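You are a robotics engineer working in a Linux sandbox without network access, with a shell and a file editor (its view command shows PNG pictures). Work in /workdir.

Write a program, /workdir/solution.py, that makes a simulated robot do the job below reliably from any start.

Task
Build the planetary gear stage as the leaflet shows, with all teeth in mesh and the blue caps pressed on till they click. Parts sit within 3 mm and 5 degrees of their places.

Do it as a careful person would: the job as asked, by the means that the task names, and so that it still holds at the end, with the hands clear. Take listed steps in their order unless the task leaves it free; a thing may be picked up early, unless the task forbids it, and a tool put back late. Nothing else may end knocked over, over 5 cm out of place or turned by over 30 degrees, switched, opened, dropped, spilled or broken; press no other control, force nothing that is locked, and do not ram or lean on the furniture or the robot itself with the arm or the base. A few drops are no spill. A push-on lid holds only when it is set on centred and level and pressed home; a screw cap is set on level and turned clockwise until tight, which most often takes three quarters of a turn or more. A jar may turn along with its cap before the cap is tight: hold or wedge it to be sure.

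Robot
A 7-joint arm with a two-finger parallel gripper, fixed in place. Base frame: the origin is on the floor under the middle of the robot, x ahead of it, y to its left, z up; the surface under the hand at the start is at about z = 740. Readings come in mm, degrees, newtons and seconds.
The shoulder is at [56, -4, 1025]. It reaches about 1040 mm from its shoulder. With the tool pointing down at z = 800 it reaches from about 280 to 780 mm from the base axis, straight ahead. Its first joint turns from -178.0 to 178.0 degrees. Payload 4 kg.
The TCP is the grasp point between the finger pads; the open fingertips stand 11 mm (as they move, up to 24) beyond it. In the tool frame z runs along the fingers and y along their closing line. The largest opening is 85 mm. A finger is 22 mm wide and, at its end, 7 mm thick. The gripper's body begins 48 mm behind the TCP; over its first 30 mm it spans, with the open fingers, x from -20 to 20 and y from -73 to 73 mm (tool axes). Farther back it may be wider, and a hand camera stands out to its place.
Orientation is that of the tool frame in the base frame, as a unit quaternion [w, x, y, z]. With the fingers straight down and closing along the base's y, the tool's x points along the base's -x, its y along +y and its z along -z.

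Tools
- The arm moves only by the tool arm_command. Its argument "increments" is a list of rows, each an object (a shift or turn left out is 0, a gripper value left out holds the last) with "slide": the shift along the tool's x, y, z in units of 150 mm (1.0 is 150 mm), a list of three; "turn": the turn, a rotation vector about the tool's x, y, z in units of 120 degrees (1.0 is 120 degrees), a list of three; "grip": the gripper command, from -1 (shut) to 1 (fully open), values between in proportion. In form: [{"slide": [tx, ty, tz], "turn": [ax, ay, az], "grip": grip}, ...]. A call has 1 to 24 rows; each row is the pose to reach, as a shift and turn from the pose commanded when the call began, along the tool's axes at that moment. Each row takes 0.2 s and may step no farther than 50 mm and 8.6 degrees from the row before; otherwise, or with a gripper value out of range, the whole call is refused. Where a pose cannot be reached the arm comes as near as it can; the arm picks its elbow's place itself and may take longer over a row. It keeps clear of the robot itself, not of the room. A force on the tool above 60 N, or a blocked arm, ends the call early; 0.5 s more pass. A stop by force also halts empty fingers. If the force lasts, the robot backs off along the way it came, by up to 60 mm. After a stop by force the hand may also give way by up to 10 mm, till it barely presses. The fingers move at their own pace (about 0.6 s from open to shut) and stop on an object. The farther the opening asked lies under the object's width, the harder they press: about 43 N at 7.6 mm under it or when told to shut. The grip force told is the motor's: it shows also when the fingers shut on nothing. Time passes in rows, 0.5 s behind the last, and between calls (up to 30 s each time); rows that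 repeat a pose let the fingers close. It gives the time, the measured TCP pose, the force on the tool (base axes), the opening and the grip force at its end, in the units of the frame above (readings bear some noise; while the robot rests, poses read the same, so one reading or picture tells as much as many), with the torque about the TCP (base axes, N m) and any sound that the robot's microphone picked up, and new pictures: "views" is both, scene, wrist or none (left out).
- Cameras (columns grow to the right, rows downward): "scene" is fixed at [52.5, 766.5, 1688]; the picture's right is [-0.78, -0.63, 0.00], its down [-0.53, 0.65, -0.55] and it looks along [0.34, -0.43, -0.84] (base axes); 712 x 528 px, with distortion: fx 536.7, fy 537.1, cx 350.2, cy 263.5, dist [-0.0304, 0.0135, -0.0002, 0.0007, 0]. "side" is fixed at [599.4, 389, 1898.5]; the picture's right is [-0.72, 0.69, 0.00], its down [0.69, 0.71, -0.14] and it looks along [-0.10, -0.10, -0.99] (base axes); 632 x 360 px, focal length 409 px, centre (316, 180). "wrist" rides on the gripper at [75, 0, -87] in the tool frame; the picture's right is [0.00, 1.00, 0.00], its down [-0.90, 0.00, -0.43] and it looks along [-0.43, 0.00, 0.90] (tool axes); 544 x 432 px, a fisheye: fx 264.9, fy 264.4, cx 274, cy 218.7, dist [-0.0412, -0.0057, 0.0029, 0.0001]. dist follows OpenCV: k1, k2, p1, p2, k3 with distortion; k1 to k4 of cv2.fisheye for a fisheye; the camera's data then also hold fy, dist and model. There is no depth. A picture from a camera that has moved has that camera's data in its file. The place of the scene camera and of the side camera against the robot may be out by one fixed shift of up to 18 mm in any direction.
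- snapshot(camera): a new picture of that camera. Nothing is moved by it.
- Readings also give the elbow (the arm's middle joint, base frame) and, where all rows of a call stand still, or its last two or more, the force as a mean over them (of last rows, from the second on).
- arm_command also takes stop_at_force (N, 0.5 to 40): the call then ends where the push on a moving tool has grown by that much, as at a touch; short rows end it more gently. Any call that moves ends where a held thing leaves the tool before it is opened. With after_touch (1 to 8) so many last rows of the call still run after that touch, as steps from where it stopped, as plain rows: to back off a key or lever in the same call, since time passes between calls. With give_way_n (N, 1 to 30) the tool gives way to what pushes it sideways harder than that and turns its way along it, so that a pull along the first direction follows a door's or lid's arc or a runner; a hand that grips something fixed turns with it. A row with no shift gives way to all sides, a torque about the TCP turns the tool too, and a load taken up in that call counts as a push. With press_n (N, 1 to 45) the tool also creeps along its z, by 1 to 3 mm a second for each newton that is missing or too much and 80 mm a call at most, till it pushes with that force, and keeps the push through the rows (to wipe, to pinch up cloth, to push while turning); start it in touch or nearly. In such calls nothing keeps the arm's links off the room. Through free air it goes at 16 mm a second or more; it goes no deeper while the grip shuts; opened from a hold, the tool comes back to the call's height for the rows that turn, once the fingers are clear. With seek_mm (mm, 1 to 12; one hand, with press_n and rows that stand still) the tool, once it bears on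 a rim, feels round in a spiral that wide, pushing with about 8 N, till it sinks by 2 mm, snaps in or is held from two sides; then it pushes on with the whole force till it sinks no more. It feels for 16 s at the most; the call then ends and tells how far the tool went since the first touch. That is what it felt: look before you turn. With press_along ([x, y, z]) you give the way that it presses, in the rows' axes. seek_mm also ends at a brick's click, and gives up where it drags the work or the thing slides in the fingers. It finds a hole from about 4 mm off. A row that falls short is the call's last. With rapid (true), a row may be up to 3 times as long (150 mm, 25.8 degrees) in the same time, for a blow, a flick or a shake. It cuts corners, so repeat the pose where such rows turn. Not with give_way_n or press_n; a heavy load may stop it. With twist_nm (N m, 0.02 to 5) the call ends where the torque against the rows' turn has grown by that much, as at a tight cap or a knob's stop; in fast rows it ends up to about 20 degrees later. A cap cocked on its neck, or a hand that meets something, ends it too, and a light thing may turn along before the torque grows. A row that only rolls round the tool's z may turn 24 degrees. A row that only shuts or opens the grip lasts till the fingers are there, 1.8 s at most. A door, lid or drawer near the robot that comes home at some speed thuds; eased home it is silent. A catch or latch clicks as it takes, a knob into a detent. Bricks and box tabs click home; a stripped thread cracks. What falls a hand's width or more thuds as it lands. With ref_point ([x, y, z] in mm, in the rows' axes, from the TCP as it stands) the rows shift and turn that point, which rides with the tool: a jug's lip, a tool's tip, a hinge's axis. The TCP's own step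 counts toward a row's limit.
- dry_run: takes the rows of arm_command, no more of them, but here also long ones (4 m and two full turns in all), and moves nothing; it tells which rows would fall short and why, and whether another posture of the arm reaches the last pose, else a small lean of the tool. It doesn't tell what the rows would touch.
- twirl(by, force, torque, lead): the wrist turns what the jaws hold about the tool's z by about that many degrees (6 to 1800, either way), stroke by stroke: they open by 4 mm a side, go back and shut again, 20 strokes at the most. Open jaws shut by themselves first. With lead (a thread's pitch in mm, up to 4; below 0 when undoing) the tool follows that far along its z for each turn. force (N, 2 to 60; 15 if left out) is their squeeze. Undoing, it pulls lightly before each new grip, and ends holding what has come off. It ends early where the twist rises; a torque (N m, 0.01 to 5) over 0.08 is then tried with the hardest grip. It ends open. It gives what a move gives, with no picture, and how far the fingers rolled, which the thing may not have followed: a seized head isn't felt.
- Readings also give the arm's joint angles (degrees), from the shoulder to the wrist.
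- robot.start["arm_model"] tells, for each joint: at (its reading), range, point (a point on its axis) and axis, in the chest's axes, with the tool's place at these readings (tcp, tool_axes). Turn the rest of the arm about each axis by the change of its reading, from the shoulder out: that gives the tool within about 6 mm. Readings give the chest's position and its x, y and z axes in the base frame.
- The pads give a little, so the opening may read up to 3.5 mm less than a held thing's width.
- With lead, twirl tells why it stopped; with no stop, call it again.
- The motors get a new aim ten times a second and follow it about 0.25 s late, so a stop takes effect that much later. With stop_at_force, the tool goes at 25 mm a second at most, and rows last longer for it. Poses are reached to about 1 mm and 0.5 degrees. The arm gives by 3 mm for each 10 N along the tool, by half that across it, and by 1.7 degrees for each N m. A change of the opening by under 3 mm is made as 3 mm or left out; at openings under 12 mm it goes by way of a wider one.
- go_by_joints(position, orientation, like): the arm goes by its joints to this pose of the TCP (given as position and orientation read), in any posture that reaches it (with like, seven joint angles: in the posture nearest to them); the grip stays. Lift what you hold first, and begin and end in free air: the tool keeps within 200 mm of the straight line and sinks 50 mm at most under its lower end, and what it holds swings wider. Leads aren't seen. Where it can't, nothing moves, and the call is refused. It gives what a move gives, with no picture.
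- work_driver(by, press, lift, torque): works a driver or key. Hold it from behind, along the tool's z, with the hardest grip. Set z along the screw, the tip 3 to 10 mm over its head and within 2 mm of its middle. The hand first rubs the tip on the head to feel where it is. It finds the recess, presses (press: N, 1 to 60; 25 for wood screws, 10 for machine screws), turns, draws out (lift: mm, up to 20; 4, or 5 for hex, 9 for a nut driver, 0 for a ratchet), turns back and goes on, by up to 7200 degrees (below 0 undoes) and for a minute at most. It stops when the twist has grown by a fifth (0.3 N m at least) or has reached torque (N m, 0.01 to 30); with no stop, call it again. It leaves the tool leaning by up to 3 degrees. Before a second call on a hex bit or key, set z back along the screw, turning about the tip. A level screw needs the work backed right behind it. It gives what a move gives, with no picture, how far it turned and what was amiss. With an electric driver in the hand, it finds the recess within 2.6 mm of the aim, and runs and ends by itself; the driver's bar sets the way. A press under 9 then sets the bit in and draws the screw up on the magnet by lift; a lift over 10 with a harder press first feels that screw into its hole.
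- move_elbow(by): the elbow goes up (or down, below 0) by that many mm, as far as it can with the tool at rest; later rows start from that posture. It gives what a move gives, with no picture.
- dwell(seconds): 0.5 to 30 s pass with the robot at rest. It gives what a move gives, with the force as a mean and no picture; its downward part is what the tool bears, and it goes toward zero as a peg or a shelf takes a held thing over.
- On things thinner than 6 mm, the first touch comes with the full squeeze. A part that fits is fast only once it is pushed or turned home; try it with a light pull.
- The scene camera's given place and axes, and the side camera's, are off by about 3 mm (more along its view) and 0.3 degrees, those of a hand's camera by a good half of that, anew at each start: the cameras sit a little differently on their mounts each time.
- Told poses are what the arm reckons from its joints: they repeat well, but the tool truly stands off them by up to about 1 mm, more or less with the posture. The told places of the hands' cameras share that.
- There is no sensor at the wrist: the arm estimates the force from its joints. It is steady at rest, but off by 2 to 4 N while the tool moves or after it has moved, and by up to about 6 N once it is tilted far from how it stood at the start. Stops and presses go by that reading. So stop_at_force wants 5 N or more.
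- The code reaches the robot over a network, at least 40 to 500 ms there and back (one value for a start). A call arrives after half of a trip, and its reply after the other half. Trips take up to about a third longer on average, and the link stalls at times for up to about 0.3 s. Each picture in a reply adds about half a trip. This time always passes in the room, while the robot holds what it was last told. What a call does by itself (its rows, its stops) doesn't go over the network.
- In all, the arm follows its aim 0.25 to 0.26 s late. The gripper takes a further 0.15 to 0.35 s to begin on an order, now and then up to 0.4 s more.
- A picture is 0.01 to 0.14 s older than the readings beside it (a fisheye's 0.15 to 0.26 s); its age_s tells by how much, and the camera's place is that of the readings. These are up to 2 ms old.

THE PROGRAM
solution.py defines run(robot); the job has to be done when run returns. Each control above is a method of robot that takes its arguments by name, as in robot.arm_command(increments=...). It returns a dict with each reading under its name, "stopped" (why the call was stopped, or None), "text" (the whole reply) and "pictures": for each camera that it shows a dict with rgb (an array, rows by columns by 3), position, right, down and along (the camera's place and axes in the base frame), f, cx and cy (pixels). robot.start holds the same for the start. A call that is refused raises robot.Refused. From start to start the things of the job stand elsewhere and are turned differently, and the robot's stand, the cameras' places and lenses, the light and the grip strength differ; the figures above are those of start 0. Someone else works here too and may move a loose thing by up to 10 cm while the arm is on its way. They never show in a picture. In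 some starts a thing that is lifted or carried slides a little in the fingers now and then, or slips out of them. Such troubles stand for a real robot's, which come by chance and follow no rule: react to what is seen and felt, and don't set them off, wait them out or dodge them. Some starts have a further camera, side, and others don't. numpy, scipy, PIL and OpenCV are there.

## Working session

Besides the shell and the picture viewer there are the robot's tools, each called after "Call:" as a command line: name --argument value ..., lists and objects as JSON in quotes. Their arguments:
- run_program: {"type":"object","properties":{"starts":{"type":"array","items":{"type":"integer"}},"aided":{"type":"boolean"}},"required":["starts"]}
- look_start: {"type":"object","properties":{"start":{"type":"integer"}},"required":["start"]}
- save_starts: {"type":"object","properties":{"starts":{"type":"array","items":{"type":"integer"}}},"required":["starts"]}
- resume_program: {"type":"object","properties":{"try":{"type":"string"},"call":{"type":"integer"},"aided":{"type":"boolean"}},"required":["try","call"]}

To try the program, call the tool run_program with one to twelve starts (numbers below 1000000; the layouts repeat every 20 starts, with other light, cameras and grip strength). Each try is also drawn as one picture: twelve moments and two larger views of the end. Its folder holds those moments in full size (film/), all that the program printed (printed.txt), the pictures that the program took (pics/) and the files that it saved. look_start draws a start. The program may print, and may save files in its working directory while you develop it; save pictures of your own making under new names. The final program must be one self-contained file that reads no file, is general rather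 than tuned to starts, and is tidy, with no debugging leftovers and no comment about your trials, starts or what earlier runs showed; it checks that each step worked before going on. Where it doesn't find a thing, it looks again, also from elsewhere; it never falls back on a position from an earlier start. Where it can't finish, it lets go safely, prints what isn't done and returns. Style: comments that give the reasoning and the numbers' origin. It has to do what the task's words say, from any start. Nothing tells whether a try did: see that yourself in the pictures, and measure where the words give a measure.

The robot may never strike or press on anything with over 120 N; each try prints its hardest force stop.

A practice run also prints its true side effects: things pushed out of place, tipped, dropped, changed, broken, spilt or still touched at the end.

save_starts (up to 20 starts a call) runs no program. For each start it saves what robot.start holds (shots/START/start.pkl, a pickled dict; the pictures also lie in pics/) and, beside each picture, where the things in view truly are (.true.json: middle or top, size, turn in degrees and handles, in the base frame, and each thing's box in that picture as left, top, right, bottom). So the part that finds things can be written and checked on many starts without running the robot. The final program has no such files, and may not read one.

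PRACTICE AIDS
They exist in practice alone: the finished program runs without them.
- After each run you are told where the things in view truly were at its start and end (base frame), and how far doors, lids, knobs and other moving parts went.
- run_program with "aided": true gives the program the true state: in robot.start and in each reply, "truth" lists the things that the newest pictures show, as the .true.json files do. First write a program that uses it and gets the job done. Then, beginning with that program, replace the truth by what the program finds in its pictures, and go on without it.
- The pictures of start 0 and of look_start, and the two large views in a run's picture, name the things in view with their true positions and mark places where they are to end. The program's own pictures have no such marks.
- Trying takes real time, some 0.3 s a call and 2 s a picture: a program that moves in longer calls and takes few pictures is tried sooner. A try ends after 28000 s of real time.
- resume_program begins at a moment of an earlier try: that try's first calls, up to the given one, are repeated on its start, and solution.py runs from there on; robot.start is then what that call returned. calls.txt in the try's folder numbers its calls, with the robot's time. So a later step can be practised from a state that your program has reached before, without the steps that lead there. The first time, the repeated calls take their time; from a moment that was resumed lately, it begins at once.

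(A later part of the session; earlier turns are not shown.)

```bash
cd /workdir && wc -l src/*.py && cat src/10_arm.py src/20_shapes.py
```

```text
   280 src/10_arm.py
   221 src/20_shapes.py
   217 src/30_view.py
   271 src/40_bench.py
   240 src/50_scout.py
   246 src/60_hand.py
   259 src/70_job.py
   103 src/90_dev.py
  1837 total
"""Builds the planetary gear stage.

The wrist camera finds each part by fitting a model of its edges to the pictures.  A part is taken,
measured in the fingers, lined up with its seat in one picture that shows both, let down under a
force limit and pressed home.  Depth, sound and a further picture tell whether it sits.  A part that
is not where it was, slides or falls is searched for, stood up if it lies, and taken again.

Lengths are in mm, angles in degrees, forces in N.
"""
import collections
import contextlib
import functools
import itertools
import math

import cv2
import numpy as np
from scipy import ndimage
from scipy.spatial.transform import Rotation

BENCH_Z = 740.0                             # from the task; the calibration refines it
SHOULDER = np.array([60.0, 0.0, 1025.0])    # where the arm model's first two axes cross
UP = np.array([0.0, 0.0, 1.0])


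class Mishap(Exception):
    """Something went wrong that another attempt can put right."""


class GiveUp(Exception):
    """The job cannot go on."""


# ---------------------------------------------------------------------------------------- geometry

def wrap(angle, period=360.0):
    return (angle + period / 2) % period - period / 2


def towards(angle):
    return np.array([math.cos(math.radians(angle)), math.sin(math.radians(angle)), 0.0])


def direction_of(vector):
    return math.degrees(math.atan2(vector[1], vector[0]))


def spin(vector):
    return Rotation.from_rotvec(np.asarray(vector, float), degrees=True).as_matrix()


def spin_of(matrix):
    return Rotation.from_matrix(matrix).as_rotvec(degrees=True)


def bearing_of(point):
    return direction_of(point - SHOULDER)


def apart(a, b):
    """Distance as seen from above."""
    return np.linalg.norm(a[..., :2] - b[..., :2], axis=-1)


def raised(point, z):
    return np.array([point[0], point[1], z])


def polar(distance, bearing, z):
    return raised(SHOULDER + distance * towards(bearing), z)


class Pose:
    """Place and axes of a thing; a part's origin is the middle of its underside."""

    def __init__(self, p, R=None):
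        self.p = np.array(p, float)
        self.R = np.eye(3) if R is None else R

    def __matmul__(self, other):
        return Pose(self.p + self.R @ other.p, self.R @ other.R)

    def inverse(self):
        return Pose(-self.R.T @ self.p, self.R.T)

    def place(self, points):
        return points @ self.R.T + self.p

    def local(self, points):
        return (points - self.p) @ self.R

    @property
    def yaw(self):
        return direction_of(self.R[:, 0])

    @property
    def tilt(self):
        return math.degrees(math.acos(np.clip(self.R[2, 2], -1, 1)))


def upright(p, yaw=0.0):
    return Pose(p, spin([0, 0, yaw]))


def turning(point, vector):
    """The motion that turns things about a point by this rotation vector."""
    return Pose(point, spin(vector)) @ Pose(-point)


# ------------------------------------------------------------------------------------ arm and hand

def hand_axes(heading, lean=0.0):
    """Fingers down, the camera's side towards `heading`; a lean swings the fingertips that way."""
    return spin([0, 0, heading]) @ spin([0, -lean, 0]) @ np.diag([1.0, -1.0, -1.0])


def heading_at(point, heading):
    """The same heading, counted so that the wrist is wound up least with the hand at this point."""
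    return bearing_of(point) + wrap(heading - bearing_of(point))


def parking_place(bearing):
    """High above the parts and well before the leaflet."""
    return polar(420, bearing, BENCH_Z + 260)


def reachable(p, heading, lean):
    """Whether the arm has this pose with some reserve, with its elbow up.

    The wrist lies 309.5 mm behind the TCP and at most 735 mm from the shoulder (arm model).  The last
    joint ends at 175 degrees, and the one before it lets the fingers lean inward by about 30.
    """
    fingers = hand_axes(heading, lean)[:, 2]
    wrist = p - 309.5 * fingers
    return (np.linalg.norm(wrist - SHOULDER) < 724 and apart(wrist, SHOULDER) > 230
            and abs(heading_at(p, heading) - bearing_of(wrist)) <= 160 and fingers @ towards(bearing_of(wrist)) > -0.5)


def tip_length(opening):
    """How far the fingertips stand beyond the TCP; they swing on a linkage (measured by touch)."""
    return float(np.interp(opening, [17, 30, 43, 64, 85], [24.0, 23.6, 22.1, 17.8, 11.0]))


def grip_value(opening):
    """The gripper command that gives this opening (measured on the empty gripper)."""
    return float(np.interp(opening, [0, 3.6, 8.5, 17.0, 30.0, 42.4, 64.2, 85],
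                           [-1, -0.9, -0.8, -0.6, -0.3, 0, 0.5, 1]))


def gripper_boxes(opening):
    """Fingers, linkage and palm as (low corner, high corner) in the tool frame; from the task and the pictures."""
    half, tip = opening / 2, tip_length(opening)
    right = [((-11, half, tip - 38), (11, half + 7, tip)), ((-8, half + 6, tip - 50), (8, half + 14, tip - 16)),
             ((-19, half, -120), (19, half + 17, tip - 46)), ((-10, half, -120), (10, half + 40, tip - 48))]
    left = [((low[0], -high[1], low[2]), (high[0], -low[1], high[2])) for low, high in right]
    return np.array([*right, *left, ((-25, -50, -120), (25, 50, -52))], float)


@functools.lru_cache(maxsize=None)
def hand_points(opening):
    """Points all over the gripper, the camera boxes on either side of it and the wrist."""
    boxes = [*gripper_boxes(opening), ((-95, -18, -110), (95, 18, -70)), ((-50, -50, -360), (75, 50, -140))]
    points = []
    for low, high in boxes:
        spacing = max(6.0, -high[2] / 4)        # finest at the fingers, which go between things
        points += itertools.product(*(np.linspace(a, b, 2 + int((b - a) / spacing)) for a, b in zip(low, high)))
    return np.array(points)


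class Arm:
    """Moves the TCP through poses given as (place, heading, lean), and notices what goes wrong on the way."""
    ROW_LENGTH, ROW_TURN, ROWS = 44.0, 7.5, 22      # a little under the limits of arm_command

    def __init__(self, robot):
        self.robot = robot
        self.held_width, self.pace, self.sounds = None, 1.0, ""
        self.read(robot.start)
        self.aim_at_reading()

    def read(self, reply):
        w, x, y, z = reply["orientation"]
        self.reply, self.opening = reply, reply["gripper_width"]
        self.tool = Pose(reply["position"], Rotation.from_quat([x, y, z, w]).as_matrix())
        self.sounds += " " + str(reply.get("heard") or "")

    def aim_at_reading(self):
        """Rows count from the commanded pose, `aim`; after a stop that is the measured one."""
        self.aim, self.readings = self.tool, 1
        R = self.tool.R
        self.heading = heading_at(self.tool.p, direction_of(R[:, 1]) + 90)
        self.lean = math.degrees(math.atan2(R[2, 0], -R[2, 2]))

    def straighten(self):
        """A blocked arm may leave the hand twisted by more than one row can undo."""
        twist = spin_of(self.aim.R.T @ hand_axes(self.heading, self.lean))
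        if np.linalg.norm(twist) > 3:
            rows = [{"turn": (twist * share / 120).tolist()} for share in np.linspace(0.1, 1, 10)]
            self.read(self.robot.arm_command(increments=rows))
            self.aim_at_reading()

    def contorted(self):
        """Whether the elbow has swung aside or the wrist has flipped, as happens at large leans."""
        joints = self.reply["joint angles"]
        return abs(joints[2]) > 50 or abs(joints[4]) > 90

    def raise_elbow(self):
        """Into the posture with the elbow on top, at the nearest parking place to which the joints have a way."""
        for bearing in bearing_of(self.tool.p) + np.array([0, -8, 8, -20, 20]):
            x, y, z, w = Rotation.from_matrix(hand_axes(bearing)).as_quat()
            with contextlib.suppress(self.robot.Refused):
                self.read(self.robot.go_by_joints(position=parking_place(bearing).tolist(), orientation=[w, x, y, z],
                                                  like=[bearing, 20, 0, 90, 0, 70, 0]))
                return self.aim_at_reading()

    def send(self, stops, opening=None, look=False, **options):
        """One call with a row for each stop, in its units of 150 mm and 120 degrees; tells whether it was stopped."""
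        stops = stops + stops[-1:] * 2 * look       # a picture is up to 0.26 s old, so rest before it
        rows = [{"slide": (self.aim.local(p) / 150).tolist(),
                 "turn": (spin_of(self.aim.R.T @ hand_axes(heading, lean)) / 120).tolist(),
                 **({} if opening is None else {"grip": grip_value(opening)})} for p, heading, lean in stops]
        self.read(self.robot.arm_command(increments=rows, **options, **({"views": "wrist"} if look else {})))
        p, self.heading, self.lean = stops[-1]
        stopped = self.reply["stopped"] or ""
        trace(self, p, options)  # DEV
        if stopped or "press_n" in options or np.linalg.norm(self.tool.p - p) > 5:
            self.aim_at_reading()
        elif "stop_at_force" in options:
            self.aim = Pose(p, hand_axes(self.heading, self.lean))      # a light touch holds the reading back
        else:
            # One reading is off by up to 1 mm; their running mean keeps `aim` from drifting.
            self.readings = min(self.readings + 1, 8)
            R = hand_axes(self.heading, self.lean)
            self.aim = Pose(p + (self.tool.p - p) / self.readings, spin(spin_of(self.tool.R @ R.T) / self.readings) @ R)
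        if self.held_width and ("left the tool" in stopped or self.opening < self.held_width - 3):
            raise Mishap("the part slipped")
        return bool(stopped)

    def rows_to(self, stops, length, turn):
        """Stops from the present aim through these, no farther apart than this length and turn."""
        rows, last = [], np.array([*self.aim.p, self.heading, self.lean])
        for p, heading, lean in stops:
            way = np.array([*p, heading, lean]) - last
            count = max(1, math.ceil(max(np.linalg.norm(way[:3]) / length, np.linalg.norm(way[3:]) / turn)))
            rows += [(v[:3], *v[3:]) for v in last + np.outer(np.arange(1, count + 1) / count, way)]
            last = last + way
        return rows

    def go(self, *stops, opening=None, look=False):
        """Through free air."""
        pace = self.pace if self.held_width else 1
        rows = self.rows_to(stops, pace * self.ROW_LENGTH, pace * self.ROW_TURN)
        while rows:
            now, rows = rows[:self.ROWS], rows[self.ROWS:]
            if self.send(now, opening, look and not rows) or np.linalg.norm(self.tool.p - now[-1][0]) > 5:
                raise Mishap("the arm did not get there")

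    def feel(self, stop, force, look=False):
        """Slowly along a straight line, up to a touch; tells whether there was one."""
        length = max(3.0, np.linalg.norm(stop[0] - self.aim.p) / self.ROWS + 0.01)
        return self.send(self.rows_to([stop], length, self.ROW_TURN), look=look, stop_at_force=force)

    def press(self, stops, force, **options):
        """Presses along the fingers through these stops, then eases off, or the hand would spring down on release."""
        self.send(stops, press_n=force, **options)
        self.stay(4, press_n=5)

    def back_off(self):
        """Straight up from a released part; the news that it has left the tool may end the first call."""
        for _ in range(3):
            stopped = self.send([self.here(20), self.here(40)])
            self.aim_at_reading()
            if not stopped:
                break

    def here(self, up=0.0):
        return self.aim.p + UP * up, self.heading, self.lean

    def stay(self, rows=1, **options):
        """Rows that stand still, for the fingers, a press or a picture."""
        return self.send([self.here()] * rows, **options)


# -------------------------------------------------------------------------------- the parts' shapes

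def circle(radius, centre=(0, 0), count=180):
    angles = np.linspace(0, 2 * math.pi, count, endpoint=False)
    return np.stack([np.cos(angles), np.sin(angles)], 1) * radius + centre[:2]


def toothed(count, flank):
    """Outline with a tooth on the x axis; flank lists (radius, half width) from root to tip."""
    side = [(r, math.degrees(math.asin(w / r))) for r, w in flank]
    tooth = [(r, -a) for r, a in side] + side[::-1]
    return np.array([r * towards(a + 360 * k / count)[:2] for k in range(count) for r, a in tooth])


def sector(inner, outer, middle, half):
    arc = np.linspace(-half, half, 5)
    return np.array([outer * towards(middle + a)[:2] for a in arc] + [inner * towards(middle - a)[:2] for a in arc])


def resample(outline, spacing):
    """Evenly spaced points of a closed outline and the outline's direction at each."""
    closed = np.vstack([outline, outline[:1]])
    length = np.r_[0, np.cumsum(np.linalg.norm(np.diff(closed, axis=0), axis=1))]
    at = np.linspace(0, length[-1], max(24, round(length[-1] / spacing)), endpoint=False)
    behind, here, ahead = (np.stack([np.interp((at + shift) % length[-1], length, axis) for axis in closed.T], 1)
                           for shift in (-0.4, 0, 0.4))
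    return here, (ahead - behind) / np.linalg.norm(ahead - behind, axis=1, keepdims=True)


def edge_rows(points, z, along, traits):
    """Edges are rows of (point, direction, sign, weight, channel); the inside lies left of the direction."""
    return np.column_stack([points, np.full(len(points), z), along, np.zeros(len(points)),
                            np.tile(traits, (len(points), 1))])


class Tube:
    """An upright hollow cylinder, the building block of all shapes."""

    def __init__(self, inner, outer, low, high, centre=(0, 0)):
        self.inner, self.outer, self.low, self.high, self.centre = inner, outer, low, high, np.array(centre[:2])

    def beside(self, radius):
        return np.maximum(radius - self.outer, self.inner - radius if self.inner else -np.inf)

    def distance(self, points):
        outside = np.stack([self.beside(apart(points, self.centre)),
                            np.maximum(self.low - points[..., 2], points[..., 2] - self.high)])
        return np.linalg.norm(np.maximum(outside, 0), axis=0) + np.minimum(outside.max(0), 0)

    def hides(self, points, eye, margin):
        way = eye - points + 1e-9
        ends = (np.array([[self.low - margin], [self.high + margin]]) - points[:, 2]) / way[:, 2]
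        enter, leave = np.maximum(ends.min(0), 0), np.minimum(ends.max(0), 1)
        start, way = points[:, :2] - self.centre, way[:, :2]
        closest = np.clip(-(start * way).sum(1) / (way * way).sum(1), enter, leave)
        near, *far = (np.linalg.norm(start + way * t[:, None], axis=1) for t in (closest, enter, leave))
        return (enter < leave) & (near < self.outer + margin) & (np.maximum(*far) > self.inner - margin)

    def skin(self, spacing):
        """Points on both ends and on the outer wall."""
        radii = np.linspace(self.inner, self.outer, 2 + int((self.outer - self.inner) / spacing))
        levels = np.linspace(self.low, self.high, 2 + int((self.high - self.low) / spacing))
        rings = [(r, z) for r in radii for z in (self.low, self.high)] + [(self.outer, z) for z in levels[1:-1]]
        return np.array([(*p, z) for r, z in rings for p in circle(r, self.centre, 1 + int(2 * math.pi * r / spacing))])

    def contour(self, eye, traits, ends=True):
        """The edges where the tube ends as seen from this eye."""
        away = eye[:2] - self.centre
        normals = circle(1, count=max(24, round(5 * self.outer)))
        wall_shows = normals @ away > self.outer
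        rows = [np.zeros((0, 9))]
        for z, facing in ((self.low, -1), (self.high, 1)) if ends else ():
            above = np.sign(eye[2] - z)
            rim = normals[wall_shows != (above == facing)]
            rows.append(edge_rows(self.centre + self.outer * rim, z, above * rim[:, ::-1] * [-1, 1], traits))
        for side in (1, -1) if np.linalg.norm(away) > 3 * self.outer else ():
            angle = direction_of(away) + side * math.degrees(math.acos(self.outer / np.linalg.norm(away)))
            rows.append([[*(self.centre + self.outer * towards(angle)[:2]), z, 0, 0, side, *traits]
                         for z in np.arange(self.low + 0.7, self.high, 1.4)])
        return np.vstack(rows)


class Mark:
    """An anticlockwise outline on a part's top (or, `under`, its underside); a number stands for a circle.

    sign: +1 if its inside looks brighter in its channel, -1 if darker, 0 if that changes with the light.
    """

    def __init__(self, outline, z, sign=0, weight=1.0, channel=None, under=False):
        self.outline = circle(outline) if np.isscalar(outline) else outline
        self.z, self.sign, self.weight, self.channel, self.under = z, sign, weight, channel, under


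class Shape:
    """A kind of part.  period: the turn after which it looks the same, 0 if it is round."""

    def __init__(self, colour, period, tubes, marks, posts=()):
        self.colour, self.period, self.tubes, self.posts = colour, period, tubes, posts
        self.reversible = not any(mark.under for mark in marks)      # either side may be up
        widest = max(tubes, key=lambda tube: tube.outer)
        self.radius, self.level, self.height = widest.outer, widest.high, max(tube.high for tube in tubes)
        self.middle = UP * self.height / 2
        self.skin = np.vstack([tube.skin(1.7) for tube in tubes])       # dense enough to fill the bench's map
        self.body = self.skin[::1 + len(self.skin) // 200]
        # It rests on a flat top at those tilts at which its centre of mass is lower than on either side.
        centre = np.average([(tube.low + tube.high) / 2 for tube in tubes],
                            weights=[(tube.outer ** 2 - tube.inner ** 2) * (tube.high - tube.low) for tube in tubes])
        tilts = np.radians(np.arange(181))[:, None]
        lift = (np.sin(tilts) * apart(self.skin, UP) + np.cos(tilts) * (centre - self.skin[:, 2])).max(1)
        self.rests = np.flatnonzero(lift == ndimage.minimum_filter1d(lift, 5))
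        self.marks = []
        for mark in marks:
            points, along = resample(mark.outline, max(1.0, self.radius / 45))
            traits = [mark.sign, mark.weight, CHANNELS.index(mark.channel or colour)]
            side = -1 if mark.under else 1
            self.marks.append((side, edge_rows(points, mark.z, side * along, traits)))

    def distance(self, points):
        return np.min([tube.distance(points) for tube in self.tubes], axis=0)

    def hides(self, points, eye, margin=-0.9):
        """Which points this shape hides; it is shrunk, so that no wall hides the edge that lies on it."""
        return np.any([tube.hides(points, eye, margin) for tube in self.tubes], axis=0)

    def edges(self, eye, up, on_steel):
        """The edges that show from this eye, in the part's frame; up: how far its axis points up, -1 to 1."""
        sight = (eye - self.middle)[2] / np.linalg.norm(eye - self.middle)
        # Steel is bright where it mirrors the ceiling; its upright faces mirror the mat and hardly show.
        steel, channel = self.colour in ("steel", "dark"), CHANNELS.index(self.colour)
        rows = [rows for side, rows in self.marks if side * sight > 0.35 and (side * up > 0.35 or not steel)]
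        rows = np.vstack(rows + [post.contour(eye, [0, 0.5, channel], ends=False) for post in self.posts]
                         + [np.zeros((0, 9))])
        rows = rows[~self.hides(rows[:, :3], eye)]
        if self.colour in ("bronze", "blue") or min(abs(sight), abs(up)) < 0.55:
            # On the mat the last mm of a steel wall mirrors it, so the part looks thinner.
            # On other steel the wall may be the brighter or the darker of the two.
            inset, sign = (0, 1) if not steel else (0, 0) if on_steel else (1.2, 1)
            thinner = [Tube(0, tube.outer - inset, tube.low + inset / 2, tube.high - inset / 2, tube.centre)
                       for tube in self.tubes]
            contour = np.vstack([tube.contour(eye, [sign, 1, channel]) for tube in thinner])
            beyond = 2 * contour[:, :3] - eye       # with the part itself behind it, an edge is no contour
            rows = np.vstack([rows, contour[~self.hides(beyond, eye, -0.9 - inset)]])
        return rows


# Weights of red, green and blue, each divided by the mat's own, that set a material off from the mat.
CHANNEL_WEIGHTS = {"steel": (0.7, -0.3, 0.3), "dark": (1.5, -3.0, 1.5), "bronze": (1.1, -0.3, -0.9),
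                   "blue": (-0.2, -0.8, 1.0), "red": (0.8, -0.6, 0.0), "light": (0.3, 0.4, 0.3)}
CHANNELS = list(CHANNEL_WEIGHTS)

# Sizes are those of the parts, measured in calibrated pictures; odd tenths come from their chamfers.
# The gears have 12, 16 and 44 teeth of module 2.5, which puts the planets (12 + 16) * 1.25 mm out.
PIN_CIRCLE = 35.0
PINS = [PIN_CIRCLE * towards(90 * pin) for pin in range(4)]
SUN_TEETH = toothed(12, [(12.0, 1.7), (14, 2.0), (15.2, 1.8), (17.2, 0.65)])
PLANET_TEETH = toothed(16, [(17.0, 1.95), (18.8, 2.05), (20.2, 1.8), (22.2, 0.7)])
RING_GAPS = toothed(44, [(52.8, 3.05), (55.2, 2.1), (58, 0.7)])
STAR_ARMS = toothed(6, [(9.7, 2.0), (20.1, 3.8)])
JAW_ANGLES = (0, 120, 240)
SHAPES = {
    "carrier": Shape("steel", 90,
                     [Tube(59, 74.5, 0, 26), Tube(18, 60, 0, 20), Tube(10.8, 19, 0, 14),
                      *[Tube(0, 5, 20, 66, pin) for pin in PINS]],
                     [Mark(75, 24.2, +1, channel="dark"), Mark(58.6, 20.5, +1, 0.3), Mark(10.8, 13.5, -1),
                      *[Mark(circle(3.4, pin), 66) for pin in PINS]],
                     posts=[Tube(0, 5, 22, 63, pin) for pin in PINS]),
    "bearing": Shape("steel", 0, [Tube(7.5, 17.5, 0, 11)],
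                     [Mark(17.4, 10.4, +1, 0.5), Mark(14.6, 10.8, -1), Mark(10.4, 10.6, +1), Mark(7.7, 10.2, -1, 0.3)]),
    "sun": Shape("steel", 30, [Tube(0, 7.4, 0, 11), Tube(0, 17, 11, 25), Tube(0, 7.4, 25, 75)],
                 [Mark(SUN_TEETH, 25, +1), Mark(6, 75), Mark(SUN_TEETH, 11, +1, under=True)]),
    "bush": Shape("bronze", 0, [Tube(5, 11, 0.5, 5.6), Tube(5, 8, 5.6, 30.5)],
                  [Mark(7.2, 30.5, +1), Mark(4.9, 30.7, -1), Mark(5, 0, -1, under=True)]),
    "planet": Shape("steel", 22.5, [Tube(8.2, 22, 0, 14), Tube(8.2, 13, 14, 24)],
                    [Mark(PLANET_TEETH, 13.7, +1), Mark(12.2, 24, +1, 0.3), Mark(8.2, 24, -1),
                     Mark(PLANET_TEETH, 0.3, +1, under=True), Mark(8.2, 0, -1, under=True)]),
    "ring": Shape("dark", 360 / 44, [Tube(53, 66, 0, 16)],
                  [Mark(66, 15.7, +1), Mark(RING_GAPS, 15.7, channel="light")]),
    "plate": Shape("steel", 90, [Tube(9, 46, 0, 6), Tube(13, 22, 6, 12), Tube(17.8, 22, 12, 18)],
                   [Mark(45.9, 5.6, +1), Mark(21.7, 17.5, +1, 0.3), Mark(18.1, 17.2, -1, 0.5), Mark(8.8, 5.5, -1, 0.5),
                    *[Mark(circle(5.3, pin), 5.7, -1) for pin in PINS], Mark(45.9, 0.4, +1, under=True),
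                    Mark(8.8, 0.5, -1, under=True)]),
    "cap": Shape("blue", 0, [Tube(5, 9.1, 0.1, 11.9), Tube(0, 6, 9.5, 14)],
                 [Mark(6, 14, +1, 0.5, "steel"), Mark(5, 0, -1, under=True)]),
    "hub": Shape("steel", 120, [Tube(7.5, 20, 0, 17), *[Tube(0, 4.5, 17, 29, 15 * towards(a)) for a in JAW_ANGLES]],
                 [Mark(20, 17, +1), Mark(7.4, 17, -1),
                  *[Mark(sector(10.5, 19.7, a, 15), 28.5, +1, 0.7) for a in JAW_ANGLES],
                  Mark(20, 0.5, +1, under=True), Mark(7.4, 0, -1, under=True)]),
    "star": Shape("red", 60, [Tube(0, 20, 0, 12.5)], [Mark(STAR_ARMS, 12.5, +1)]),
}


class Part:
    """A part at its pose; of one that is lost, the pose tells only where it last was."""

    def __init__(self, kind, pose, lost=False):
        self.kind, self.shape, self.pose, self.lost = kind, SHAPES[kind], pose, lost

    def moved(self, move):
        return Part(self.kind, move @ self.pose)

    @property
    def middle(self):
        return self.pose.place(self.shape.middle)

    @property
    def body(self):
        return self.pose.place(self.shape.body)

    def distance(self, points):
        return self.shape.distance(self.pose.local(points))

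    def settle(self):
        """Tips the part into the nearest attitude in which it can rest on the bare bench."""
        change = min(self.shape.rests - self.pose.tilt, key=abs)
        self.pose = turning(self.middle, change * towards(direction_of(self.pose.R[:, 2]) + 90)) @ self.pose
        self.pose.p[2] += BENCH_Z - self.body[:, 2].min()

    def hides(self, points, eye, **options):
        return self.shape.hides(self.pose.local(points), self.pose.local(eye), **options)
```

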